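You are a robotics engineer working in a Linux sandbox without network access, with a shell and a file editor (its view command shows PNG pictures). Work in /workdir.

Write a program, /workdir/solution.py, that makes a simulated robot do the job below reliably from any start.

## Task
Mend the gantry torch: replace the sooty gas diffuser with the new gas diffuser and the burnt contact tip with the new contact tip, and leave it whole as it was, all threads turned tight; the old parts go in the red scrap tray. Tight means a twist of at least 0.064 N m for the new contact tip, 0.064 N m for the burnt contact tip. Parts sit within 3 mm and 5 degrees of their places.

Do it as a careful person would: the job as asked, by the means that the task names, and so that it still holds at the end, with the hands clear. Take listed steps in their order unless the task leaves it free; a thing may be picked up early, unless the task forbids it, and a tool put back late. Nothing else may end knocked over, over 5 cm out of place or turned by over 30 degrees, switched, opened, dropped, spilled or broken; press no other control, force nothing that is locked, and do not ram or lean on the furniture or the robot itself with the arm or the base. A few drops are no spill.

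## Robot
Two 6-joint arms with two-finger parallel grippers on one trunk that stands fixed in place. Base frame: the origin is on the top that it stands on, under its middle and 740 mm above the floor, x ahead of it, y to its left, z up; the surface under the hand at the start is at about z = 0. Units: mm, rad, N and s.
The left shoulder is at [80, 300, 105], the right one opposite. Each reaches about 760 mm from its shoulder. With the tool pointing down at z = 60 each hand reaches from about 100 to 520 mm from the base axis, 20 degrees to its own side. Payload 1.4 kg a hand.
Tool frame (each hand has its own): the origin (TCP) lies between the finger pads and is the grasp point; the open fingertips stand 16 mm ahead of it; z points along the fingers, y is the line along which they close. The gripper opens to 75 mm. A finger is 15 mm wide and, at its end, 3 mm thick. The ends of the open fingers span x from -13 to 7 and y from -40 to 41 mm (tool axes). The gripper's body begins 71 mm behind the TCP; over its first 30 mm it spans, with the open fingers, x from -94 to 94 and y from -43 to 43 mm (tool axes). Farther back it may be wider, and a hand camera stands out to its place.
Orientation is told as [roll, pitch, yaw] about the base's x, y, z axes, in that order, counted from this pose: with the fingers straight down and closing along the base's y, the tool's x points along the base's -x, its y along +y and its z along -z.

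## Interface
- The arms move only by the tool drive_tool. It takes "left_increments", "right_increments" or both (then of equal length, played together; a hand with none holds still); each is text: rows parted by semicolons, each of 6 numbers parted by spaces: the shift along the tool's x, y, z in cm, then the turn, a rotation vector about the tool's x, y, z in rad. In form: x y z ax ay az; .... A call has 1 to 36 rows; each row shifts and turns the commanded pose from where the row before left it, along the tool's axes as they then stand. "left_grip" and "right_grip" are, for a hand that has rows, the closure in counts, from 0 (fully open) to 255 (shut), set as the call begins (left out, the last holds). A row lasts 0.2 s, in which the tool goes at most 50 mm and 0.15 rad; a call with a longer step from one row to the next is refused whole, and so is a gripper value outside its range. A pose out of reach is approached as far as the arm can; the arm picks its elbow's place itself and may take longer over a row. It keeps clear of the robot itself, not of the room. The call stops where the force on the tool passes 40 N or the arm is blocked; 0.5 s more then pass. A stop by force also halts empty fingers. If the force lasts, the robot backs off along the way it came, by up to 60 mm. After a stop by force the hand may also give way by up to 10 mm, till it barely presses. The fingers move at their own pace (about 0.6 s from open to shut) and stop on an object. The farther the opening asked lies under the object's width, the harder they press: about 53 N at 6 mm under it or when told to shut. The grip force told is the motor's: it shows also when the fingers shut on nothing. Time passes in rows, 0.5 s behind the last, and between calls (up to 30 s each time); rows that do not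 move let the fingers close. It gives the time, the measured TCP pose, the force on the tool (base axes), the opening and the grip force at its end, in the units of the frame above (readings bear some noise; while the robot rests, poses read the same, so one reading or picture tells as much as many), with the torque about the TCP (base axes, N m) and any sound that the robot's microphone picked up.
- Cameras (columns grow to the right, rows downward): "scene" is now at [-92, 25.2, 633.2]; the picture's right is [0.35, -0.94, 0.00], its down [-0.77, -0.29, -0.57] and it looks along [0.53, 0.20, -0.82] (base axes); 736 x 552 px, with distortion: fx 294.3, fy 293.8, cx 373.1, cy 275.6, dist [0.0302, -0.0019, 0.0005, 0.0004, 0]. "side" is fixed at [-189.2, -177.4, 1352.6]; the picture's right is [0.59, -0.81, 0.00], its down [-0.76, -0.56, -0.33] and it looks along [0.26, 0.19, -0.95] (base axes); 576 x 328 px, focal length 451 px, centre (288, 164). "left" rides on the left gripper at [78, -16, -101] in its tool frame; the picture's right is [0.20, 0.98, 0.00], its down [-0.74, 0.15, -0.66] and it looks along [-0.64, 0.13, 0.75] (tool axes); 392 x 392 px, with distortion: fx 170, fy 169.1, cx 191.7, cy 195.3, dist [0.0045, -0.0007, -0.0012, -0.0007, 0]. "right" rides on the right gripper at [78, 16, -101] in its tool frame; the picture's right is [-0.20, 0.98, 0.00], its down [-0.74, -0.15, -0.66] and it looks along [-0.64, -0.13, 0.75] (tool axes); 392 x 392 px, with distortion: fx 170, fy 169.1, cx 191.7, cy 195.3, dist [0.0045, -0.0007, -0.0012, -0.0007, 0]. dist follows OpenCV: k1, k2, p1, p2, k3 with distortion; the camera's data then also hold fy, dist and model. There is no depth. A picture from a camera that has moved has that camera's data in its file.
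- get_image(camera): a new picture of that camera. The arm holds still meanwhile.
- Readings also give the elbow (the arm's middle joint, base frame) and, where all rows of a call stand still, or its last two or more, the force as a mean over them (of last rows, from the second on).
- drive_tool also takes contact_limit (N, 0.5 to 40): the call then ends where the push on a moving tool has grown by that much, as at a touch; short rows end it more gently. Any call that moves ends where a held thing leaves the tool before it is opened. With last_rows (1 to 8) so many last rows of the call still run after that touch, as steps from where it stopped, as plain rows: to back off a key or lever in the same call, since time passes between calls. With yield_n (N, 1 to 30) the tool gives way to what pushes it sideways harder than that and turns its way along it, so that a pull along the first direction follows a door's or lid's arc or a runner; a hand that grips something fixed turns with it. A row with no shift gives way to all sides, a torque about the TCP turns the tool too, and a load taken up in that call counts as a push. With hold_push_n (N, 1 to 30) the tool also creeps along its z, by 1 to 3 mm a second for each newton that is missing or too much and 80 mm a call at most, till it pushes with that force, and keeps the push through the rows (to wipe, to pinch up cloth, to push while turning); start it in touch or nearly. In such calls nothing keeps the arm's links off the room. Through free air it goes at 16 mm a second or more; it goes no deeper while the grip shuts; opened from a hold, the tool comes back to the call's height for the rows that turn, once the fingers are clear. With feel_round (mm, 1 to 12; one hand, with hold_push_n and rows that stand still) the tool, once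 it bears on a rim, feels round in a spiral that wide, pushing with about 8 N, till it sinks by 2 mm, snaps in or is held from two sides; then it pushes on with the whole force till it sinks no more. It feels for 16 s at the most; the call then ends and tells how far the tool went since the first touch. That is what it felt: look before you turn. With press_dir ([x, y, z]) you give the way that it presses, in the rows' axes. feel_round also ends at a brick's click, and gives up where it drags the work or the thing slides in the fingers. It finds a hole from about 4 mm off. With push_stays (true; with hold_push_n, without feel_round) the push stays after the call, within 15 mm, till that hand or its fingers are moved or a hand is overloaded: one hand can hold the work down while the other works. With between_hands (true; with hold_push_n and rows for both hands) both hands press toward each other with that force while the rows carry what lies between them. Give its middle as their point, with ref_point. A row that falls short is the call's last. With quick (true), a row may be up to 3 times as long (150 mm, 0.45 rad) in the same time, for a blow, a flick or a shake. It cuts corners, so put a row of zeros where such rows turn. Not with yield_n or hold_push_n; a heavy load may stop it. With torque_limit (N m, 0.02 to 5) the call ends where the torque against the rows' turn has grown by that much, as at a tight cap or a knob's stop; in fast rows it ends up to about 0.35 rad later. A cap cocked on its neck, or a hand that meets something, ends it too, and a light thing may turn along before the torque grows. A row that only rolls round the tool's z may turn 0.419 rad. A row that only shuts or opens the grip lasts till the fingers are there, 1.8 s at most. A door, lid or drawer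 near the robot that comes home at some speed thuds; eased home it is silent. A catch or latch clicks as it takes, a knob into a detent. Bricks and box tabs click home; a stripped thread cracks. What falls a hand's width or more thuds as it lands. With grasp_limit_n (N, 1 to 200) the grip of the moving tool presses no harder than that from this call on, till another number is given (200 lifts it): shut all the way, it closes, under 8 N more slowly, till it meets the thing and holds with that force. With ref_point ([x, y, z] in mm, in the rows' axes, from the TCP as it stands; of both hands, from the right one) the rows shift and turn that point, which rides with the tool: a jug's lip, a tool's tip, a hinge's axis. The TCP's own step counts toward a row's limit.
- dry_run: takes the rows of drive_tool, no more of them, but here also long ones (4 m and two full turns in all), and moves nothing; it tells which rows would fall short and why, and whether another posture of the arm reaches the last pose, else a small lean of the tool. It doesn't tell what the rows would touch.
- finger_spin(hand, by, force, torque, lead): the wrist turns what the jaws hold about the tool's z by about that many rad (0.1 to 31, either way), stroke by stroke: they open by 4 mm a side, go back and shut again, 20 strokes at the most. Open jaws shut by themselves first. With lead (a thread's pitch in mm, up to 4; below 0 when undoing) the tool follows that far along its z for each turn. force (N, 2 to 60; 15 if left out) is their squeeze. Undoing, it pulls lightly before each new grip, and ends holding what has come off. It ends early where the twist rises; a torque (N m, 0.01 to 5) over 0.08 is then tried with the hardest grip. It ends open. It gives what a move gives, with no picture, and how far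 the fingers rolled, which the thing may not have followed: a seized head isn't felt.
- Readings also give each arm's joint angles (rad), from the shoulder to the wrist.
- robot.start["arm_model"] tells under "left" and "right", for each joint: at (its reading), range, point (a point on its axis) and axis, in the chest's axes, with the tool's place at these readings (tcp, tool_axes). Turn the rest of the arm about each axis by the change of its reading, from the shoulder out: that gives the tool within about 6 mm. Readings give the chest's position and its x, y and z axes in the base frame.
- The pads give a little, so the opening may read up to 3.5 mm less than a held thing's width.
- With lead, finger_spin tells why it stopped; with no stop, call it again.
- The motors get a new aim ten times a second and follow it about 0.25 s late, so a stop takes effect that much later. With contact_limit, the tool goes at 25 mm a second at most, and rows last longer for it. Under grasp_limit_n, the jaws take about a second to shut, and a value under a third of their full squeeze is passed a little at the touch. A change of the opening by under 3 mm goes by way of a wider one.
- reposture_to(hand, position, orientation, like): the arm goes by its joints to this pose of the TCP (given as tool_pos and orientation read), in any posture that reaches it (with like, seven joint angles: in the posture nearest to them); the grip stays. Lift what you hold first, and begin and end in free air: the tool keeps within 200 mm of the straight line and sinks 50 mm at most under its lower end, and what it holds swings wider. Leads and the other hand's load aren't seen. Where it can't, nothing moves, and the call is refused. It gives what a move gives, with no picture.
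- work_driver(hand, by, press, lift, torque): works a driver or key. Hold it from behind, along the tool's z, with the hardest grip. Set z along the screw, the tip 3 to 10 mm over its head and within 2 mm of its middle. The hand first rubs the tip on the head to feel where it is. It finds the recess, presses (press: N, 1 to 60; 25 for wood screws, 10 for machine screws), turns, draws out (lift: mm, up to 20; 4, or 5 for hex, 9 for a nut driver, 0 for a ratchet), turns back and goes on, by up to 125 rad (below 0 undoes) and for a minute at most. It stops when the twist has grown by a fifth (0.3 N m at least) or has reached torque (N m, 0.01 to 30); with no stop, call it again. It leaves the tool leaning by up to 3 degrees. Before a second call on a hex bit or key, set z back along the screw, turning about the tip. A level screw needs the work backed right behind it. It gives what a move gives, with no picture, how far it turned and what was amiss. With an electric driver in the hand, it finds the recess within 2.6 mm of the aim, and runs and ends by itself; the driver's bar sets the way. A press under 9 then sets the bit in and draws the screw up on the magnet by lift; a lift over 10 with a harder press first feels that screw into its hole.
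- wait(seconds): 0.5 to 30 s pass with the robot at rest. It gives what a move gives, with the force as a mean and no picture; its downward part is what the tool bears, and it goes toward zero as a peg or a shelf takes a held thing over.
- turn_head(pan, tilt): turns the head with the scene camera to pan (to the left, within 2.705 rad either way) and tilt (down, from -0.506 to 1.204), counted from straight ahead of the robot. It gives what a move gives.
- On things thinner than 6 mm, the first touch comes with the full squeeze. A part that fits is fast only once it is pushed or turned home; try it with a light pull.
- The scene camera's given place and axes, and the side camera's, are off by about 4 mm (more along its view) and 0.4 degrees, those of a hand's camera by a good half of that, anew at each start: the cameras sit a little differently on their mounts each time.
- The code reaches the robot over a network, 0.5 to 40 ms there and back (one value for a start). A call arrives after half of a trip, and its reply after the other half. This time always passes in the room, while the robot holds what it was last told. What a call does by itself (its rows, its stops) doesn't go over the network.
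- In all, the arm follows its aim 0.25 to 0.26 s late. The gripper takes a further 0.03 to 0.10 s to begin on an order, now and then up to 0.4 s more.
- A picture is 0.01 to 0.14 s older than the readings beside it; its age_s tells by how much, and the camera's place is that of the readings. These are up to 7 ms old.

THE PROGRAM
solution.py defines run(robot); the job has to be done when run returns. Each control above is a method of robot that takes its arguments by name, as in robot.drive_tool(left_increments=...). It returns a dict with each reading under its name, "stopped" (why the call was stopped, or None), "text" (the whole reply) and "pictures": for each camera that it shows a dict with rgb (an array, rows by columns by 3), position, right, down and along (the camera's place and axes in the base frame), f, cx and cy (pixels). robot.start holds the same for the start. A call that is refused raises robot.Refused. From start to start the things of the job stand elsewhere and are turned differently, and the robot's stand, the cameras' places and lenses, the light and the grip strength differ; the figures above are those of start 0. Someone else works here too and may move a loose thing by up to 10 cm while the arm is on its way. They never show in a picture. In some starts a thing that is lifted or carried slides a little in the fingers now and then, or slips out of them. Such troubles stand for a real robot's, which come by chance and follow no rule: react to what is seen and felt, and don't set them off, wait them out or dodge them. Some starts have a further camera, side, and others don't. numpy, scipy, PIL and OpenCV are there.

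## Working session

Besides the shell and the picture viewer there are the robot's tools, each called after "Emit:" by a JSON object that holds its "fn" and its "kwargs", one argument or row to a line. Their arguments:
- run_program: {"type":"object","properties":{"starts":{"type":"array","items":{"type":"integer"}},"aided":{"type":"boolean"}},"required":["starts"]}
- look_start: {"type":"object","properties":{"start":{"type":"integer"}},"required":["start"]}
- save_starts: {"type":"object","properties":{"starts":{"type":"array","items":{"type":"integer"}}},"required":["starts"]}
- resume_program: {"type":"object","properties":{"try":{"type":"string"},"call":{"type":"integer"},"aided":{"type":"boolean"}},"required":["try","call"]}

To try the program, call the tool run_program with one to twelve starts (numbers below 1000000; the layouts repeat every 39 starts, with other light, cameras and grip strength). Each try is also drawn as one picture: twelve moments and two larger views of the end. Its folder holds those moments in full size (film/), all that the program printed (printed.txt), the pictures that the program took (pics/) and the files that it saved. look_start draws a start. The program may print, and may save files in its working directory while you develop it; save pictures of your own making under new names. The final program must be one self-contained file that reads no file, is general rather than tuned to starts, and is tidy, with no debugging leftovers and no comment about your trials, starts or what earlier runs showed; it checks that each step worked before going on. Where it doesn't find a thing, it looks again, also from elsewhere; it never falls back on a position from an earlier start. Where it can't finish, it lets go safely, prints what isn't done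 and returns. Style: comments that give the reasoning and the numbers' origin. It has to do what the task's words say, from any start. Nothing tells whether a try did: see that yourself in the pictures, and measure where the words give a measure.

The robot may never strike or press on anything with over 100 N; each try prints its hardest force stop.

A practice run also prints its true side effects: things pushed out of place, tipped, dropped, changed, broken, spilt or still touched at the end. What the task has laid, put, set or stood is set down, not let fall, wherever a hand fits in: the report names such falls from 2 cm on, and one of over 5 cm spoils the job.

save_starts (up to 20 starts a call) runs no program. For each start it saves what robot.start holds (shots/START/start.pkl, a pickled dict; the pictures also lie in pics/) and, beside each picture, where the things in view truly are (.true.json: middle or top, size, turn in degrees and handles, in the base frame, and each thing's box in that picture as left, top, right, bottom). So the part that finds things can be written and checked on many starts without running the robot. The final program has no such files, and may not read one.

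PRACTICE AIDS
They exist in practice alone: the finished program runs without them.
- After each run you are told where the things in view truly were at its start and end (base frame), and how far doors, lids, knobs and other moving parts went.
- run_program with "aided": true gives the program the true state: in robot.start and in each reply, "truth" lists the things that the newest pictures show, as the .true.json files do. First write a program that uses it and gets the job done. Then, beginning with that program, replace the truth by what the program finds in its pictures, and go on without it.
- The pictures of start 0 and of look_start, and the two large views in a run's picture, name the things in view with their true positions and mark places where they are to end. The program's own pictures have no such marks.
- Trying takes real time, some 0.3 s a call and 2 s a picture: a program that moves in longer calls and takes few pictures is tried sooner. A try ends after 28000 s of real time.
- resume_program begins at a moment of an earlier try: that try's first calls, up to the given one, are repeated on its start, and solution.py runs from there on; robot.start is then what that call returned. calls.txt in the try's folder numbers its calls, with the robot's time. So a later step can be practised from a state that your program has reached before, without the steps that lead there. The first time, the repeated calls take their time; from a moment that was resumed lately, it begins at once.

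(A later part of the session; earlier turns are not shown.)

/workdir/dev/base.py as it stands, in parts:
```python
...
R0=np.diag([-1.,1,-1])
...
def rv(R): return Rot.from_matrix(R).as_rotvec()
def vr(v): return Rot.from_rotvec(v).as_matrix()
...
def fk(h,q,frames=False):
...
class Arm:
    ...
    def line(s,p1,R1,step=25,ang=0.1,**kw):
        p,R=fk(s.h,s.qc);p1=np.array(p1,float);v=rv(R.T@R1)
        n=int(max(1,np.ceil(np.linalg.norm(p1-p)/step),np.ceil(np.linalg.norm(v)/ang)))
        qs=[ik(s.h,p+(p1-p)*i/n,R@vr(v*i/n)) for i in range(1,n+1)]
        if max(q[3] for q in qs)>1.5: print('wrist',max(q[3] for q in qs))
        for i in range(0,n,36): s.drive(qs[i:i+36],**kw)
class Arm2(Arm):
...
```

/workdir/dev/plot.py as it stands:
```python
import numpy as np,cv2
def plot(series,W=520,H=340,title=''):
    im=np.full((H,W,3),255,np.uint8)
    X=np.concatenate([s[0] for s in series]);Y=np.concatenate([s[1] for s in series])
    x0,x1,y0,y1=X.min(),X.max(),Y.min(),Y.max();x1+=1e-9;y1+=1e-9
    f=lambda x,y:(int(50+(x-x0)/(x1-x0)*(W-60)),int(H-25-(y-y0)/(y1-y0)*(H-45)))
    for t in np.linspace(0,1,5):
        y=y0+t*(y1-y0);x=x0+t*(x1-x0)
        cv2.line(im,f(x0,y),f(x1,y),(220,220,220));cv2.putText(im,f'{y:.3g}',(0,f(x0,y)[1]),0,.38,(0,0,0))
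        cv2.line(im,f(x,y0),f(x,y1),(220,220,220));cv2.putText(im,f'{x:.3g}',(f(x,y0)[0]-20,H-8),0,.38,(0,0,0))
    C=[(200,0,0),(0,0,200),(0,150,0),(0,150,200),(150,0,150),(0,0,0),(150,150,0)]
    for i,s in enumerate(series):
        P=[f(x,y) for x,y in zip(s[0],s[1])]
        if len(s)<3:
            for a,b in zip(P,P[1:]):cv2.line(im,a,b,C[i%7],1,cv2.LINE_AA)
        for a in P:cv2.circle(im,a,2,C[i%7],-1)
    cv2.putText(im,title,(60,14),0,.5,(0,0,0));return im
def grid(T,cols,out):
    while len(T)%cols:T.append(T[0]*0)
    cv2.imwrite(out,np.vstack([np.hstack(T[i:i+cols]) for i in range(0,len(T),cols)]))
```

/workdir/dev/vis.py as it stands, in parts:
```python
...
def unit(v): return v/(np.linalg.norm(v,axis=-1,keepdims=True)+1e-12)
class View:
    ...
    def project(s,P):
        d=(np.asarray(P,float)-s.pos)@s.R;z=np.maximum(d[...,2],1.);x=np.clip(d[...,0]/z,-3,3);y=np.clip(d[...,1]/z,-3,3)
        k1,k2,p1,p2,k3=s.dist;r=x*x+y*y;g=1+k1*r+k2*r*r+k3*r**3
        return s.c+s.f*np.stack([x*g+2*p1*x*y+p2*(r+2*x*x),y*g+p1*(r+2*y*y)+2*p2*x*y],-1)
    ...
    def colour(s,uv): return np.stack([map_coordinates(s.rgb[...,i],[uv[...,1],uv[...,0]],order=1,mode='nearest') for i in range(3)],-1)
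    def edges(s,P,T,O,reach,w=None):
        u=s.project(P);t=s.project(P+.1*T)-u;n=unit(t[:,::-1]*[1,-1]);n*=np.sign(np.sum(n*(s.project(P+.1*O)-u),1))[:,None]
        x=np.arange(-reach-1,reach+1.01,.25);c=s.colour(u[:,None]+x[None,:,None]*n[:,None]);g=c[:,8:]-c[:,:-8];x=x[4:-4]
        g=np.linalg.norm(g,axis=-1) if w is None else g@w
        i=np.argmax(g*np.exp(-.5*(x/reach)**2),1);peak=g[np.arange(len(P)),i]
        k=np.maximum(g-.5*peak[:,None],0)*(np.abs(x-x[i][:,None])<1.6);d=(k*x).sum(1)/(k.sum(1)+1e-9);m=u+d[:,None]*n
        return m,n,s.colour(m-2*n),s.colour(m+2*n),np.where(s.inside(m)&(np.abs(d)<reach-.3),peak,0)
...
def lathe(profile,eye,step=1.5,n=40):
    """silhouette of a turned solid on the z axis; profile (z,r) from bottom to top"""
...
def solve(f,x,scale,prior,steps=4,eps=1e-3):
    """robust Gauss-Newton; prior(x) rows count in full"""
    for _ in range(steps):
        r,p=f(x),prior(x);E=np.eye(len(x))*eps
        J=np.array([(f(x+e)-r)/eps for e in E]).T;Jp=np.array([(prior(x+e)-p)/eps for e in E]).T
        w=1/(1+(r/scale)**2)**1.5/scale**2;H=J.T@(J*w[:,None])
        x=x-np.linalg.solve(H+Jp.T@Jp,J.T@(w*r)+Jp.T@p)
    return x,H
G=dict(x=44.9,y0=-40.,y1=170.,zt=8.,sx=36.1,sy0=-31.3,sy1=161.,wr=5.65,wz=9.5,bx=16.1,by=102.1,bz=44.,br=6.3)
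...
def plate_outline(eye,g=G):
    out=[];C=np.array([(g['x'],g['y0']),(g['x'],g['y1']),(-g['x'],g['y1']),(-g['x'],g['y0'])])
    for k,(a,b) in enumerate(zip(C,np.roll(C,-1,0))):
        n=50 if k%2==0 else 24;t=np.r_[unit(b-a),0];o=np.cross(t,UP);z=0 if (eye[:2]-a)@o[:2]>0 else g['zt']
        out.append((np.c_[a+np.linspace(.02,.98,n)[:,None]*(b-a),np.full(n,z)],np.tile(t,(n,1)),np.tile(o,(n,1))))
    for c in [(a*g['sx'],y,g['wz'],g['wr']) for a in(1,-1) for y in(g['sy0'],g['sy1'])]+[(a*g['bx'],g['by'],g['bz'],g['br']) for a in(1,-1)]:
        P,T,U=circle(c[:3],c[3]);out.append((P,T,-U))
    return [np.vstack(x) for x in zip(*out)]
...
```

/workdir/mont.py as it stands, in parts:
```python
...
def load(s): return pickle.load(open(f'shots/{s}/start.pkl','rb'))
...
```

View /workdir/pics/s.png

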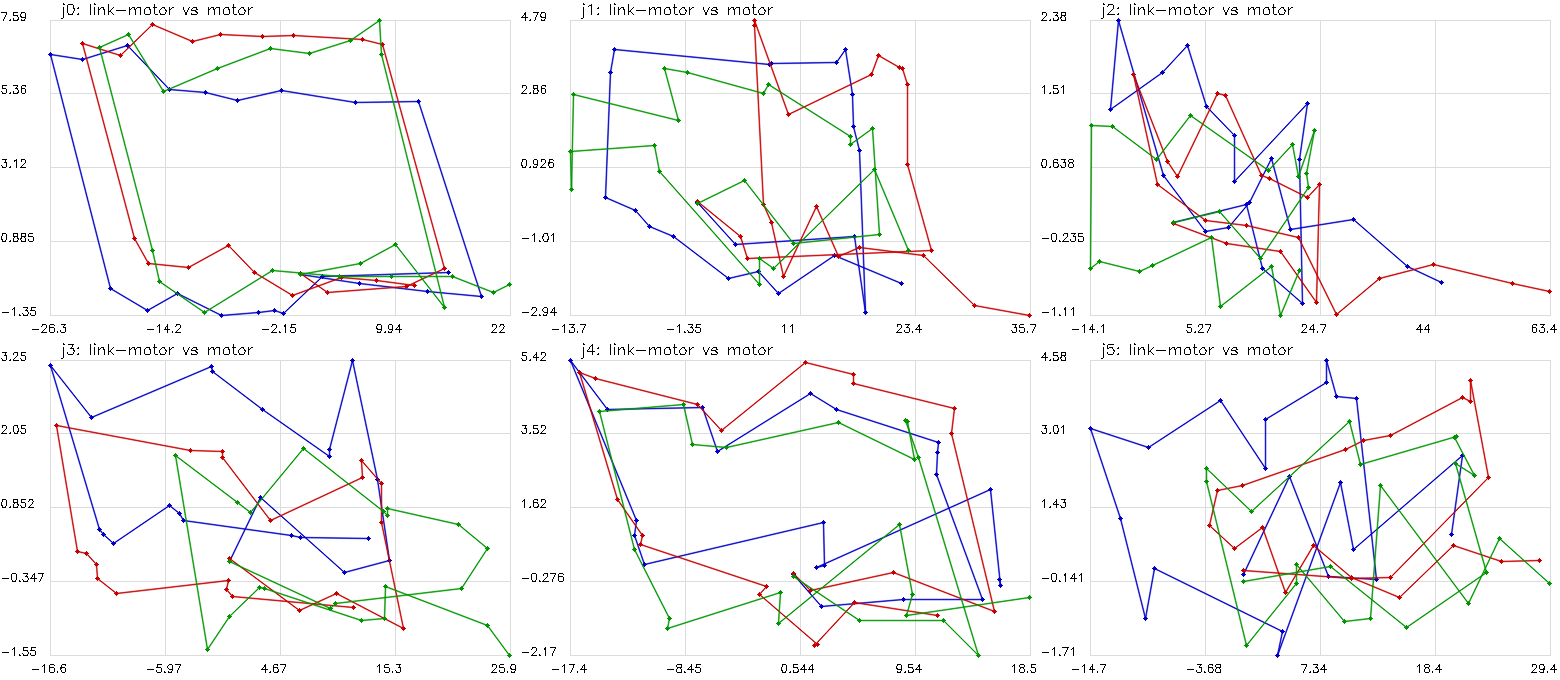

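```bash
cd /workdir/dev; cat > ba2.py <<'E'
from vis import *
import sys
ALL=pickle.load(open('L7.pkl','rb'));BAND=Arm2.band
def grav(h,q):
    p,R,F=fk(h,q,True);o=[f[0] for f in F]
    ms=[(1.5,(o[1]+o[2])/2,1),(1.0,(o[2]+o[3])/2,2),(.45,(o[3]+o[4])/2,3),(.4,o[4],4),(.7,o[4]+(R@R0)@[0,0,-70],5)]
    return np.array([sum(np.cross(c-o[j],[0,0,-9.81*m])@F[j][1] for m,c,k in ms if k>=j)/1e3 for j in range(6)])
keys=[k for k in G if k not in('y0',)]
def run(sig,name,verbose=False):
  sets=[]
  for s in ALL:
    A=[l for i,l in enumerate(ALL[s][0]) if (l['tag']=='w' or i%11==0) and len(l['M'][0])>110]
    Rt=[fk('right',l['q']) for l in A]
    mp=np.mean([R.T@(l['pic']['position']-p) for l,(p,R) in zip(A,Rt)],0);mR=Rot.from_matrix([R.T@View(l['pic']).R for l,(p,R) in zip(A,Rt)]).mean().as_matrix()
    for l in A:l['g']=grav('right',l['q']);l['u']=np.zeros(6)
    sets.append((A,mp,mR,np.zeros(len(sig))))
  g=np.array([G[k] for k in keys]);nt=len(sig)
  def cam(x,u,l,mp,mR):
    q=l['q']+(u+x[:6]+l['g']*x[12:18]+np.clip((l['qc']-l['q'])/BAND,-1,1)*x[18:24]+x[30:36]*(l['q']-[.7,.3,1.6,1.2,0,0])+x[36:42]*np.tanh(l['g']/.05))/1e3;p,R=fk('right',q)
    p=p+R@x[6:9];R=R@vr(x[9:12]/1e3);b=np.array([60,-300,65.]);Q=vr(x[27:30]/1e3)
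    return b+Q@(p+R@mp-b)-l['N']+x[24:27],Q@R@mR
  for it in range(5):
    H=np.zeros((3*nt+len(g),)*2);b=np.zeros(len(H));keep=[];tot=[]
    for si,(A,mp,mR,x) in enumerate(sets):
        idx=np.r_[si*nt+np.arange(nt),3*nt+np.arange(len(g))];H[idx[:nt],idx[:nt]]+=1/sig**2;b[idx[:nt]]+=x/sig**2
        for l in A:
            v=View(l['pic']);_,m,n,ok=l['M'][:4];eye=l['v'].pos
            def f(pos,R,P): v.pos,v.R=pos,R;return np.sum((v.project(P)-m)*n,1)
            PG=lambda g:plate_outline(eye,{**G,**dict(zip(keys,g))})[0][ok]
            P=PG(g);pos,R=cam(x,l['u'],l,mp,mR);r=f(pos,R,P);e=1e-3
            Jc=np.array([(f(pos+d[:3],vr(d[3:]/1e3)@R,P)-r)/e for d in np.eye(6)*e]).T
            D=lambda c:np.r_[c[0]-pos,rv(c[1]@R.T)*1e3]/e
            Jx=Jc@np.array([D(cam(x+d,l['u'],l,mp,mR)) if sg>1e-3 else np.zeros(6) for d,sg in zip(np.eye(nt)*e,sig)]).T;Ju=Jc@np.array([D(cam(x,l['u']+d,l,mp,mR)) for d in np.eye(6)*e]).T
            Jg=np.array([(f(pos,R,PG(g+d))-r)/e for d in np.eye(len(g))*e]).T;J=np.c_[Jx,Jg]
            w=(1/(1+(r/(.35 if it>1 else 5))**2)/.4**2)[:,None];Huu=Ju.T@(Ju*w)+np.eye(6)/1.2**2;Hux=Ju.T@(J*w);bu=Ju.T@(w[:,0]*r)+l['u']/1.2**2
            K=np.linalg.inv(Huu);H[np.ix_(idx,idx)]+=J.T@(J*w)-Hux.T@K@Hux;b[idx]+=J.T@(w[:,0]*r)-Hux.T@K@bu;keep.append((l,idx,K,Hux,bu));tot.append((np.mean(np.log1p((r/.35)**2)),l['u']**2));l['res']=(pos,R)
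    H[3*nt:,3*nt:]+=np.eye(len(g))*.01
    d=-np.linalg.solve(H,b);g=g+d[3*nt:]
    for si,S in enumerate(sets):S[3][:]+=d[si*nt:si*nt+nt]
    for l,idx,K,Hux,bu in keep:l['u']=l['u']-K@(bu+Hux@d[idx])
  print('==',name,np.mean([t[0] for t in tot]).round(4),np.sqrt(np.mean([t[1] for t in tot],0)),dict(zip(keys,g.round(2).tolist())))
  for A,mp,mR,x in sets: print(' | '.join(n+' '+' '.join(f'{v:.1f}' for v in x[a:a+k]) for n,a,k in(('off',0,6),('tp',6,3),('tr',9,3),('flex',12,6),('play',18,6),('bp',24,3),('br',27,3),('sc',30,6),('gp',36,6)) if sig[a:a+k].max()>.01))
z=1e-4
base=np.r_[[40]*6,[8]*3,[50]*3,[z,5,10,30,30,z],[4]*6,[z]*3,[z]*3,[z]*6,[z]*6]
run(base,'base')
s=base.copy();s[24:27]=10;s[27:30]=20;run(s,'+base pose')
s=base.copy();s[30:36]=20;s[36:42]=3;run(s,'+scale')
s=base.copy();s[12:18]=z;run(s,'no flex')
E
time python3 ba2.py
```

```text
== base 0.2015 [1.337 0.679 1.422 1.619 1.547 0.869] {'x': 45.96, 'y1': 175.03, 'zt': 6.33, 'sx': 36.77, 'sy0': -30.65, 'sy1': 165.77, 'wr': 5.69, 'wz': 8.21, 'bx': 16.39, 'by': 105.81, 'bz': 42.85, 'br': 6.26}
off -26.6 66.2 -70.6 93.1 -10.0 26.0 | tp 1.3 -3.9 -1.0 | tr -11.0 -0.9 -33.9 | flex 0.0 -1.8 3.1 -0.1 4.3 0.0 | play -5.7 -1.8 -0.7 -0.5 -2.5 -1.8
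off -26.5 38.3 -42.5 51.7 16.4 30.1 | tp 0.3 -2.3 -6.4 | tr -8.7 -4.2 -43.0 | flex 0.0 -1.0 3.9 -12.0 -5.7 0.0 | play -5.1 -1.6 -0.4 -1.1 -2.7 -1.0
off -5.8 33.4 -23.0 36.9 -8.4 7.1 | tp -1.8 -0.8 -0.4 | tr -3.2 -7.8 -9.8 | flex 0.0 -1.6 0.2 5.7 -21.4 0.0 | play -3.2 -1.0 0.0 -0.2 -2.2 -1.8
== +base pose 0.1736 [0.721 0.309 0.326 0.414 0.764 0.57 ] {'x': 45.07, 'y1': 171.18, 'zt': 6.24, 'sx': 36.04, 'sy0': -30.84, 'sy1': 162.02, 'wr': 5.58, 'wz': 8.1, 'bx': 16.06, 'by': 102.97, 'bz': 42.33, 'br': 6.14}
off 2.8 8.7 23.8 79.9 6.9 11.7 | tp 0.2 -0.4 -0.8 | tr 3.3 1.2 -17.6 | flex 0.0 0.5 -2.5 8.1 18.9 0.0 | play -3.5 -1.8 -0.7 -0.7 -1.9 -1.1 | bp 22.8 -1.5 -4.3 | br 3.5 -15.5 0.7
off -5.7 -7.5 29.0 38.5 28.2 21.5 | tp -1.0 -1.6 -5.3 | tr -1.4 -1.6 -30.9 | flex 0.0 1.1 -0.6 3.6 8.3 0.0 | play -3.8 -1.4 -0.7 -0.8 -2.2 -0.5 | bp 15.7 0.9 -4.2 | br 0.8 -13.6 -1.4
off 4.6 21.2 14.8 31.1 -1.6 1.1 | tp -4.4 0.0 2.8 | tr -2.7 -0.8 -1.7 | flex 0.0 0.5 -0.9 6.8 12.9 0.0 | play -3.2 -1.3 -0.6 -0.7 -2.2 -1.4 | bp 9.7 -2.2 -2.1 | br 7.8 -29.1 1.1
== +scale 0.1957 [1.11  0.65  1.171 1.442 1.259 0.754] {'x': 46.55, 'y1': 177.96, 'zt': 6.47, 'sx': 37.24, 'sy0': -30.53, 'sy1': 168.57, 'wr': 5.76, 'wz': 8.35, 'bx': 16.59, 'by': 107.69, 'bz': 43.54, 'br': 6.34}
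off -24.5 48.5 -54.8 103.0 -4.3 26.6 | tp 5.1 -5.7 -2.8 | tr -5.5 4.2 -31.7 | flex 0.0 2.7 -3.0 -11.1 -8.1 0.0 | play -4.3 -1.8 -2.2 -1.1 -2.0 -1.3 | sc -11.9 -4.0 54.1 19.2 5.7 -7.0 | gp 0.0 0.3 -0.3 0.6 0.9 0.0
off -25.2 22.8 -36.4 55.3 18.6 30.3 | tp 2.6 -3.3 -8.8 | tr -7.0 -0.6 -41.7 | flex 0.0 2.5 1.0 -15.1 -9.7 0.0 | play -4.4 -1.8 -1.5 -1.4 -2.3 -0.7 | sc -3.1 -2.2 39.0 28.2 9.7 -2.2 | gp 0.0 0.1 -0.2 0.3 1.5 0.0
off -4.5 21.3 -29.5 44.1 -8.0 6.9 | tp -0.3 -0.8 -2.1 | tr -3.6 -6.3 -9.4 | flex 0.0 1.3 -1.5 5.2 -7.5 0.0 | play -3.1 -1.0 -0.1 -0.4 -2.2 -1.7 | sc 5.4 -11.3 17.5 12.9 15.2 1.5 | gp 0.0 0.1 -0.2 0.2 1.0 0.0
== no flex 0.2036 [1.331 0.918 1.614 1.636 1.529 0.881] {'x': 45.97, 'y1': 175.15, 'zt': 6.34, 'sx': 36.77, 'sy0': -30.66, 'sy1': 165.87, 'wr': 5.69, 'wz': 8.21, 'bx': 16.39, 'by': 105.78, 'bz': 42.93, 'br': 6.26}
off -24.1 46.9 -38.4 83.0 -14.2 25.2 | tp 0.1 -3.9 -2.0 | tr -14.3 3.9 -32.6 | play -5.3 -1.6 -0.5 -0.5 -2.5 -1.6
off -25.4 28.6 -21.2 47.7 15.9 29.9 | tp -0.1 -2.6 -5.2 | tr -8.6 -2.3 -42.3 | play -4.9 -1.5 -0.1 -0.8 -2.7 -1.0
off -6.1 25.7 -23.5 44.3 -9.5 7.1 | tp -2.4 -0.6 0.6 | tr -4.8 -8.7 -10.0 | play -3.1 -0.9 0.6 -0.4 -1.9 -1.6
real	1m27.720s
user	1m26.101s
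sys	0m1.130s
```

```bash
cd /workdir/dev; grep -h -o '"name": "new contact tip[^}]*' ../shots/{2,1,8}/pics/*side.true.json; cat > ba3.py <<'E'
from vis import *
from plot import grid
ALL=pickle.load(open('L7.pkl','rb'));BAND=Arm2.band
from ba2g import grav
KN=np.array([65,120,141.]);NOZ=[(65,14),(120,14),(141,10.5)]
def nozzle_edges(v,reach):
    P,T,O=lathe(NOZ,v.pos,2.5);k=P[:,2]>67;P,T,O=P[k],T[k],O[k];m,n,ci,co,pk=v.edges(P,T,O,reach)
    ok=(pk>25)&(ci[:,0]>ci[:,2]*1.4);return P[ok],m[ok],n[ok]
G2={**G,'z0':0.,'dr0':0.,'dr1':0.,'dr2':0.}
keys=[k for k in G2]
sets=[]
for s in ALL:
    A=[l for i,l in enumerate(ALL[s][0]) if (l['tag']=='w' or i%22==0) and len(l['M'][0])>110]
    Rt=[fk('right',l['q']) for l in A]
    mp=np.mean([R.T@(l['pic']['position']-p) for l,(p,R) in zip(A,Rt)],0);mR=Rot.from_matrix([R.T@View(l['pic']).R for l,(p,R) in zip(A,Rt)]).mean().as_matrix()
    for l in A:l['g']=grav('right',l['q']);l['u']=np.zeros(6);l['Z']=nozzle_edges(l['v'],5)
    sets.append([A,mp,mR,None])
def run(sig,name):
  for S in sets:
    S[3]=np.zeros(len(sig))
    for l in S[0]:l['u']=np.zeros(6)
  g=np.array([G2[k] for k in keys]);nt=len(sig)
  def cam(x,u,l,mp,mR):
    q=l['q']+(u+x[:6]+l['g']*x[12:18]+np.clip((l['qc']-l['q'])/BAND,-1,1)*np.array([-3.4,-1.5,-.6,-.7,-2.1,-1.1]))/1e3;p,R=fk('right',q)
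    p=p+R@x[6:9];R=vr(x[18:21]/1e3)@R@vr(x[9:12]/1e3);b=np.array([60,-300,65.]);Q=vr(x[24:27]/1e3)
    return b+Q@(p+R@mp-b)-l['N']+x[21:24],Q@R@mR
  for it in range(5):
    H=np.zeros((3*nt+len(g),)*2);b=np.zeros(len(H));keep=[];tot=[]
    for si,(A,mp,mR,x) in enumerate(sets):
        idx=np.r_[si*nt+np.arange(nt),3*nt+np.arange(len(g))];H[idx[:nt],idx[:nt]]+=1/sig**2;b[idx[:nt]]+=x/sig**2
        for l in A:
            v=View(l['pic']);_,m,n,ok=l['M'][:4];eye=l['v'].pos;Z,mz,nz=l['Z'];m=np.r_[m,mz];n=np.r_[n,nz]
            def f(pos,R,P): v.pos,v.R=pos,R;return np.sum((v.project(P)-m)*n,1)
            def PG(g):
                g=dict(zip(keys,g));P=plate_outline(eye,g)[0][ok];P[P[:,2]==0,2]=g['z0']
                return np.r_[P,Z+unit(Z*[1,1,0])*np.interp(Z[:,2],KN,[g['dr0'],g['dr1'],g['dr2']])[:,None]]
            P=PG(g);pos,R=cam(x,l['u'],l,mp,mR);r=f(pos,R,P);e=1e-3
            Jc=np.array([(f(pos+d[:3],vr(d[3:]/1e3)@R,P)-r)/e for d in np.eye(6)*e]).T
            D=lambda c:np.r_[c[0]-pos,rv(c[1]@R.T)*1e3]/e
            Jx=Jc@np.array([D(cam(x+d,l['u'],l,mp,mR)) if sg>1e-3 else np.zeros(6) for d,sg in zip(np.eye(nt)*e,sig)]).T;Ju=Jc@np.array([D(cam(x,l['u']+d,l,mp,mR)) for d in np.eye(6)*e]).T
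            Jg=np.array([(f(pos,R,PG(g+d))-r)/e for d in np.eye(len(g))*e]).T;J=np.c_[Jx,Jg]
            w=(1/(1+(r/(.35 if it>1 else 5))**2)/.4**2)[:,None];Huu=Ju.T@(Ju*w)+np.eye(6)/1.2**2;Hux=Ju.T@(J*w);bu=Ju.T@(w[:,0]*r)+l['u']/1.2**2
            K=np.linalg.inv(Huu);H[np.ix_(idx,idx)]+=J.T@(J*w)-Hux.T@K@Hux;b[idx]+=J.T@(w[:,0]*r)-Hux.T@K@bu;keep.append((l,idx,K,Hux,bu));tot.append((np.mean(np.log1p((r/.35)**2)),l['u']**2));l['res']=(pos,R,Z,r[-len(Z):])
    H[3*nt:,3*nt:]+=np.eye(len(g))*.01
    d=-np.linalg.solve(H,b);g=g+d[3*nt:]
    for si,S in enumerate(sets):S[3][:]+=d[si*nt:si*nt+nt]
    for l,idx,K,Hux,bu in keep:l['u']=l['u']-K@(bu+Hux@d[idx])
  print('==',name,np.mean([t[0] for t in tot]).round(4),np.sqrt(np.mean([t[1] for t in tot],0)),dict(zip(keys,g.round(2).tolist())))
  for A,mp,mR,x in sets: print(' | '.join(n+' '+' '.join(f'{v:.1f}' for v in x[a:a+k]) for n,a,k in(('off',0,6),('tp',6,3),('tr',9,3),('flex',12,6),('wr',18,3),('bp',21,3),('br',24,3)) if sig[a:a+k].max()>.01))
z=1e-4
base=np.r_[[40]*6,[3]*3,[5]*3,[z,2,3,15,15,z],[z]*3,[20]*3,[z]*3]
run(base,'base')
s=base.copy();s[18:21]=20;run(s,'+wr')
s=base.copy();s[24:27]=20;run(s,'+br')
s=base.copy();s[24:27]=20;s[18:21]=20;s[9:12]=30;run(s,'+all')
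Z=np.vstack([l['res'][2] for S in sets for l in S[0]]);r=np.concatenate([l['res'][3][:len(l['res'][2])] for S in sets for l in S[0]])
print([(z,np.median(r[(Z[:,2]>=z)&(Z[:,2]<z+5)]).round(2)) for z in range(66,142,5)])
E
sed -n '/^def grav/,/^keys/p' ba2.py | head -n 4 | (echo "from base import *"; cat) > ba2g.py; time python3 ba3.py
```

```text
"name": "new contact tip", "centre": [316.0, -35.0, 31.0], "size": [13.0, 11.0, 45.0], "yaw": 5.0, "tilt": 0, "foot_top_z": [8.0, 53.0], "box": [299, 133, 303, 143]
"name": "new contact tip", "centre": [305.0, -321.0, 6.0], "size": [13.0, 11.0, 45.0], "yaw": -100.0, "tilt": 90, "foot_top_z": [-3.0, 14.0], "box": [355, 65, 363, 79]
"name": "new contact tip", "centre": [354.0, -201.0, 6.0], "size": [13.0, 11.0, 45.0], "yaw": 83.0, "tilt": 90, "foot_top_z": [-3.0, 14.0], "box": [185, 235, 193, 255]
== base 0.358 [0.98  0.684 0.759 0.616 1.02  0.864] {'x': 45.18, 'y0': -39.86, 'y1': 171.88, 'zt': 6.79, 'sx': 36.03, 'sy0': -30.63, 'sy1': 162.41, 'wr': 5.6, 'wz': 9.04, 'bx': 16.05, 'by': 103.16, 'bz': 43.47, 'br': 6.12, 'z0': 1.19, 'dr0': -0.27, 'dr1': -0.22, 'dr2': -1.05}
off 4.3 -10.5 50.4 56.9 2.9 29.9 | tp -0.2 0.8 -1.1 | tr 6.2 -0.3 -0.6 | flex 0.0 1.0 -2.1 9.4 12.9 0.0 | bp 21.7 -1.0 2.8
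off -6.0 -15.8 37.7 30.0 23.4 52.6 | tp -1.6 0.4 -3.2 | tr 1.9 -1.3 -0.9 | flex 0.0 1.3 -1.2 8.1 14.1 0.0 | bp 13.6 0.2 1.0
off 5.2 1.3 16.2 27.2 -7.6 5.8 | tp -4.9 0.2 0.9 | tr -1.1 -4.4 -0.1 | flex 0.0 0.2 -0.0 3.6 -1.2 0.0 | bp 7.4 -1.0 1.0
== +wr 0.3563 [0.936 0.603 0.666 0.701 0.764 0.695] {'x': 44.92, 'y0': -39.67, 'y1': 170.88, 'zt': 7.71, 'sx': 35.86, 'sy0': -30.51, 'sy1': 161.55, 'wr': 5.57, 'wz': 9.85, 'bx': 15.98, 'by': 102.63, 'bz': 44.07, 'br': 6.09, 'z0': 1.95, 'dr0': -0.34, 'dr1': -0.28, 'dr2': -1.07}
off 1.0 -11.7 58.4 56.2 6.8 25.1 | tp -0.4 0.0 -1.0 | tr 6.4 0.6 -0.4 | flex 0.0 0.9 -2.5 8.6 14.4 0.0 | wr -0.3 -7.1 7.2 | bp 22.0 0.6 3.4
off -8.6 -14.2 44.1 33.0 27.6 49.7 | tp -1.9 -0.1 -3.0 | tr 2.2 0.3 -0.8 | flex 0.0 1.1 -2.0 7.3 16.1 0.0 | wr 1.8 -9.1 4.3 | bp 14.2 1.4 1.4
off 3.4 4.6 26.6 31.3 -3.1 3.0 | tp -5.1 0.1 1.3 | tr -2.5 -0.1 -0.1 | flex 0.0 0.4 -1.1 4.2 9.8 0.0 | wr 4.6 -18.8 2.4 | bp 8.8 -0.3 3.1
== +br 0.3494 [0.849 0.35  0.451 0.621 0.79  0.663] {'x': 44.92, 'y0': -39.81, 'y1': 170.55, 'zt': 7.96, 'sx': 35.87, 'sy0': -30.65, 'sy1': 161.3, 'wr': 5.57, 'wz': 9.99, 'bx': 15.99, 'by': 102.57, 'bz': 44.11, 'br': 6.1, 'z0': 2.07, 'dr0': -0.32, 'dr1': -0.26, 'dr2': -1.05}
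off 2.2 -5.5 57.0 55.3 8.5 29.3 | tp -0.3 0.1 -0.6 | tr 3.4 3.5 -0.5 | flex 0.0 1.4 -1.7 10.5 20.5 0.0 | bp 24.7 0.7 1.8 | br 6.3 -20.6 0.5
off -6.8 -10.6 44.2 30.4 31.4 51.7 | tp -1.6 -0.2 -2.8 | tr -1.0 1.2 -0.8 | flex 0.0 1.4 -1.4 9.1 18.3 0.0 | bp 16.8 1.3 -0.2 | br 2.0 -19.9 -1.7
off 3.7 6.9 27.7 23.9 -0.9 3.4 | tp -4.9 0.1 2.3 | tr -2.4 0.4 -0.1 | flex 0.0 1.7 -0.0 6.8 15.1 0.0 | bp 11.7 -0.5 1.0 | br 7.0 -28.4 0.9
== +all 0.3455 [0.871 0.377 0.392 0.55  0.762 0.685] {'x': 45.15, 'y0': -40.06, 'y1': 171.32, 'zt': 7.37, 'sx': 36.06, 'sy0': -30.84, 'sy1': 162.03, 'wr': 5.6, 'wz': 9.43, 'bx': 16.08, 'by': 103.06, 'bz': 43.68, 'br': 6.13, 'z0': 1.49, 'dr0': -0.25, 'dr1': -0.19, 'dr2': -0.95}
off 2.9 -3.1 36.6 53.8 6.3 17.7 | tp 0.4 -0.2 0.0 | tr 4.0 1.5 -9.3 | flex 0.0 2.1 1.0 9.6 20.7 0.0 | wr -11.7 21.9 2.4 | bp 25.3 0.2 -2.2 | br 17.2 -38.8 0.7
off -5.6 -10.2 38.4 22.9 27.1 36.0 | tp -0.8 -0.7 -2.9 | tr 0.4 0.1 -17.2 | flex 0.0 1.8 0.3 9.4 16.4 0.0 | wr -0.8 17.3 -0.4 | bp 17.2 0.7 -0.7 | br 4.8 -31.7 -1.4
off 4.9 10.1 19.0 20.7 -2.2 3.1 | tp -4.2 0.1 2.6 | tr -2.1 -0.3 -2.3 | flex 0.0 2.1 1.2 7.8 14.1 0.0 | wr -3.0 12.4 -2.9 | bp 11.9 -1.0 -0.3 | br 11.1 -39.3 1.3
[(66, np.float64(0.02)), (71, np.float64(-0.1)), (76, np.float64(-0.09)), (81, np.float64(0.0)), (86, np.float64(0.02)), (91, np.float64(0.03)), (96, np.float64(0.08)), (101, np.float64(0.05)), (106, np.float64(0.07)), (111, np.float64(0.06)), (116, np.float64(0.09)), (121, np.float64(-0.2)), (126, np.float64(-0.52)), (131, np.float64(-0.67)), (136, np.float64(1.33)), (141, np.float64(0.14))]
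real	1m28.426s
user	1m26.642s
sys	0m1.413s
```

```bash
cd /workdir/dev; python3 - <<'E'
from vis import *
ALL=pickle.load(open('L7.pkl','rb'));out=[]
for s in (9,20):
  L=[l for l in ALL[s][0] if l['tag']=='w'];acc=np.median([l['pic']['rgb'] for l in L],0)
  l=L[0];v=View(l['pic']);v.rgb=acc;p,R=fk('right',l['q']);v.pos=R.T@(v.pos-p);v.R=R.T@v.R
  for y in (-37.5,37.5):
    Z,X=np.meshgrid(np.arange(-80,30,.16),np.arange(-50,25,.16),indexing='ij')
    im=(255*(v.colour(v.project(np.stack([X,X*0+y,Z],-1)))/255)**.5).astype(np.uint8)[...,::-1].copy()
    for x in range(-50,25,10): u=int((x+50)/.16);cv2.line(im,(u,0),(u,999),(0,255,255));cv2.putText(im,str(x),(u,12),0,.4,(0,0,255))
    for z in range(-80,30,10): u=int((z+80)/.16);cv2.line(im,(0,u),(999,u),(0,255,255));cv2.putText(im,str(z),(0,u),0,.4,(0,0,255))
    out.append(im)
cv2.imwrite('../pics/s.png',np.hstack(out))
E
```

```text
(no output)
```

View /workdir/pics/s.png

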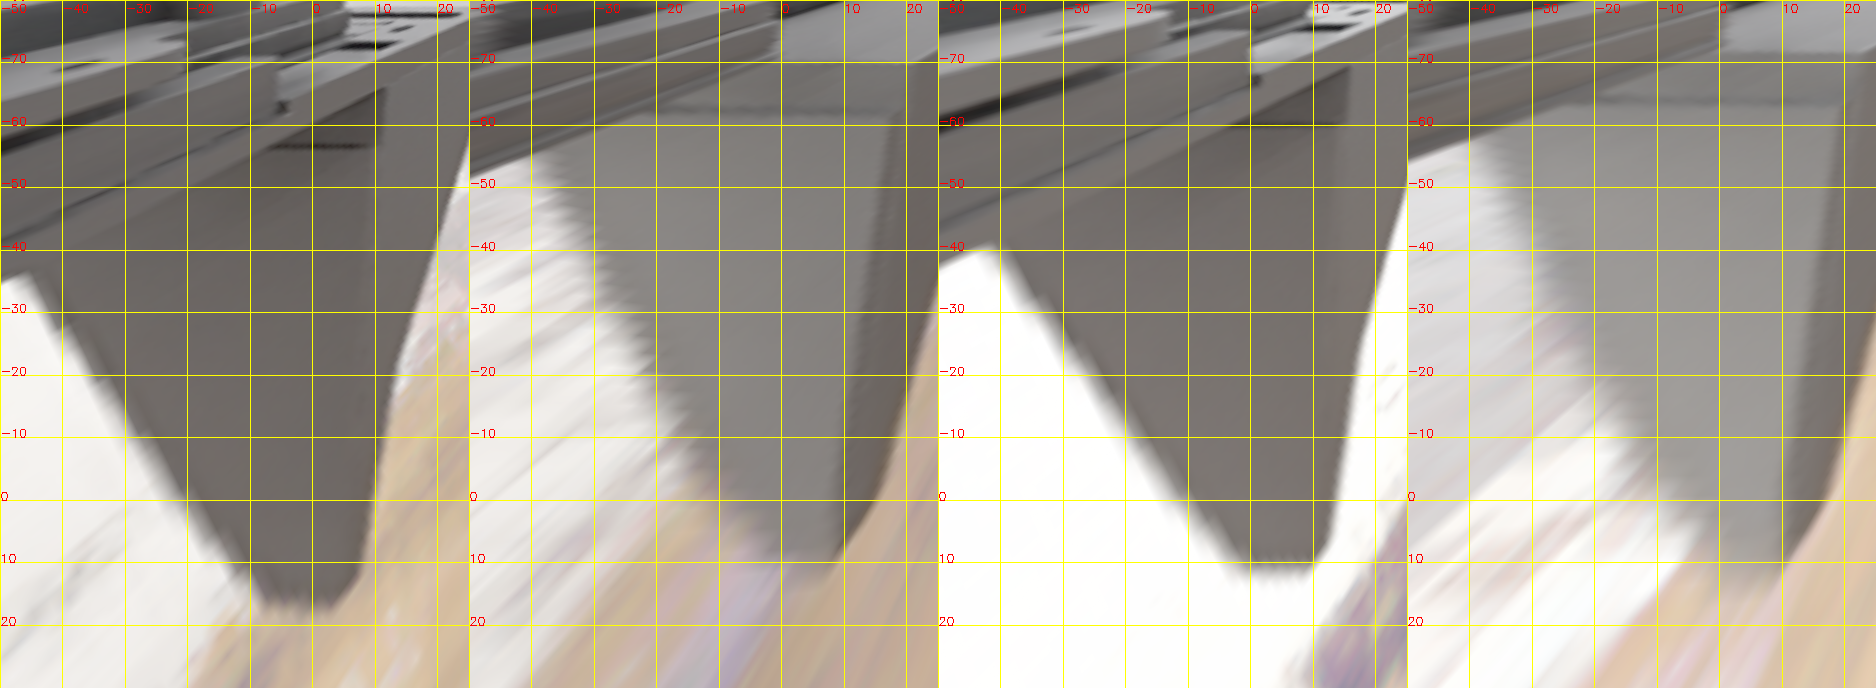

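```bash
cd /workdir; ls; ls dev runs; cat dev/base.py
```

```text
dev
mont.py
pics
runs
shots
solution.py
start0
tab.py
dev:
L6.pkl
L6b.pkl
L7.pkl
__pycache__
ba0.py
ba1.py
ba2.py
ba2g.py
ba3.py
base.py
cam.py
crop.py
fit0.py
kin0.py
play.py
plot.py
sheet.py
vis.py

runs:
002_start1
004_start3
005_start3
005_start7
006_start9
007_start20
007_start26
007_start9
import numpy as np, pickle, time
from scipy.spatial.transform import Rotation as Rot
np.set_printoptions(precision=3,suppress=True,linewidth=170)
R0=np.diag([-1.,1,-1])
def rx(a): c,s=np.cos(a),np.sin(a); return np.array([[1,0,0],[0,c,-s],[0,s,c]])
def ry(a): c,s=np.cos(a),np.sin(a); return np.array([[c,0,s],[0,1,0],[-s,0,c]])
def rz(a): c,s=np.cos(a),np.sin(a); return np.array([[c,-s,0],[s,c,0],[0,0,1]])
def rv(R): return Rot.from_matrix(R).as_rotvec()
def vr(v): return Rot.from_rotvec(v).as_matrix()
SIDE={'left':1,'right':-1}
FORE=np.hypot(245,60); FA=np.arctan2(60,245)
# q (own convention): yaw, shoulder, elbow, wrist pitch, wrist side (0 = straight), roll
def toq(h,a):
    s=-SIDE[h]
    return np.array([s*a[0],a[1],a[3],a[4],-s*(a[5]-np.pi/2),-s*a[6]])
def fk(h,q,frames=False):
    o=np.array([60,300.*SIDE[h],105]);R=rz(q[0]);F=[(o,R[:,2])]
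    o=o+R@[20,0,0];F.append((o,R[:,1]));R=R@ry(q[1])
    o=o+R@[0,0,264];F.append((o,R[:,1]));R=R@ry(q[2]-np.pi/2)
    o=o+R@[245,0,60];F.append((o,R[:,1]));R=R@ry(q[3]-np.pi/2)
    o=o+R@[0,0,-74];F.append((o,R[:,0]));R=R@rx(q[4])
    F.append((o,R[:,2]));R=R@rz(q[5])
    p=o+R@[-44,0,-166.3]
    return (p,R@R0,F) if frames else (p,R@R0)
def ik(h,p,R):
    G=R@R0;w=p-G@[-44,0,-166.3]-[60,300.*SIDE[h],105]
    q1=np.arctan2(w[1],w[0]);L=rz(-q1)@G
    pit=np.arctan2(L[0,2],L[2,2]);q5=-np.arcsin(L[1,2]);q6=np.arctan2(L[1,0],L[1,1])
    x=np.hypot(w[0],w[1])-20+74*np.sin(pit);z=w[2]+74*np.cos(pit);d=np.hypot(x,z)
    c=(d*d-264**2-FORE**2)/(2*264*FORE)
    if abs(c)>1: return None
    b=np.arccos(c);q2=np.arctan2(x,z)-np.arctan2(FORE*np.sin(b),264+FORE*np.cos(b));q3=b+FA
    return np.array([q1,q2,q3,pit+np.pi-q2-q3,q5,q6])
def jac(h,q):
    p,R,F=fk(h,q,True)
    return np.array([np.r_[np.cross(a,p-o),a] for o,a in F]).T
def pose(r,h): return np.array(r[h+'_tool_pos'],float), Rot.from_euler('xyz',r[h+'_orientation']).as_matrix()@R0
def txt(rs): return '; '.join(' '.join(f'{v:.5f}' for v in r) for r in rs)
def orient(yaw,lean=0): return rz(yaw)@ry(-lean)@R0
class Arm:
    def __init__(s,robot,h):
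        s.robot,s.h=robot,h; s.r=robot.start; s.qc=s.q(); s.log=[]
    def q(s): return ik(s.h,*pose(s.r,s.h))
    def drive(s,qs,grip=None,**kw):
        p,R=fk(s.h,s.qc);rows=[]
        for q in qs:
            p1,R1=fk(s.h,q);rows.append(np.r_[R.T@(p1-p)/10,rv(R.T@R1)]);p,R=p1,R1
        if grip is not None: kw[s.h+'_grip']=grip
        s.r=s.robot.drive_tool(**{s.h+'_increments':txt(rows)},**kw); s.qc=np.array(qs[-1])
        if s.r['stopped'] or 'out of reach' in s.r['text']: print('!!',s.r['stopped'],[l for l in s.r['text'].split('\n') if 'reach' in l])
        s.log.append((s.qc.copy(),s.q(),s.r[s.h+'_ft_force'],s.r[s.h+'_ft_torque'],s.r['time']))
    def line(s,p1,R1,step=25,ang=0.1,**kw):
        p,R=fk(s.h,s.qc);p1=np.array(p1,float);v=rv(R.T@R1)
        n=int(max(1,np.ceil(np.linalg.norm(p1-p)/step),np.ceil(np.linalg.norm(v)/ang)))
        qs=[ik(s.h,p+(p1-p)*i/n,R@vr(v*i/n)) for i in range(1,n+1)]
        if max(q[3] for q in qs)>1.5: print('wrist',max(q[3] for q in qs))
        for i in range(0,n,36): s.drive(qs[i:i+36],**kw)
class Arm2(Arm):
    band=np.array([10,19,20,19,17,15])*1e-3
    def follow(s,qs,**kw):
        q=s.q();out=[];off=s.qc-q
        for k,q1 in enumerate(qs):
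            d=q1-q
            new=np.where(np.abs(d)>2e-4,np.sign(d)*s.band,off)
            if k==0: out.append(q+new*0.9)
            off=new;out.append(q1+off);q=q1
        # split over-long steps
        fine=[];a=s.qc
        for b in out:
            (p,R),(p1,R1)=fk(s.h,a),fk(s.h,b)
            n=int(max(1,np.ceil(np.linalg.norm(p1-p)/45),np.ceil(np.linalg.norm(rv(R.T@R1))/0.14)))
            fine+=[a+(b-a)*i/n for i in range(1,n+1)];a=b
        if max(q[3] for q in fine)>1.5: print('wrist',max(q[3] for q in fine))
        for i in range(0,len(fine),36): s.drive(fine[i:i+36],**kw)
    def move(s,p1,R1,step=25,ang=0.1,**kw):
        p,R=pose(s.r,s.h);p1=np.array(p1,float);v=rv(R.T@R1)
        n=int(max(1,np.ceil(np.linalg.norm(p1-p)/step),np.ceil(np.linalg.norm(v)/ang)))
        s.follow([ik(s.h,p+(p1-p)*i/n,R@vr(v*i/n)) for i in range(1,n+1)],**kw)
        return s.err(p1,R1)
    def err(s,p1,R1):
        p,R=pose(s.r,s.h);return np.r_[p-p1,rv(R@R1.T)*1e3]
    def settle(s,p1,R1,n=6,tol=0.4):
        qt=ik(s.h,np.array(p1,float),R1);es=[]
        for i in range(n):
            e=s.err(p1,R1);es.append(round(float(np.linalg.norm(e[:3])),2))
            if es[-1]<tol: break
            q=s.q();d=qt-q;sg=np.sign(d);load=(s.qc-q)*sg
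            qc=np.where(np.abs(d)<7e-4,q+np.clip(s.qc-q,-.5*s.band,.5*s.band),q+sg*np.maximum(load,0.8*s.band)+d)
            s.drive([qc])
        return es
    def grip(s,g,**kw): s.drive([s.qc],grip=g,**kw); s.drive([s.qc]*2)
```

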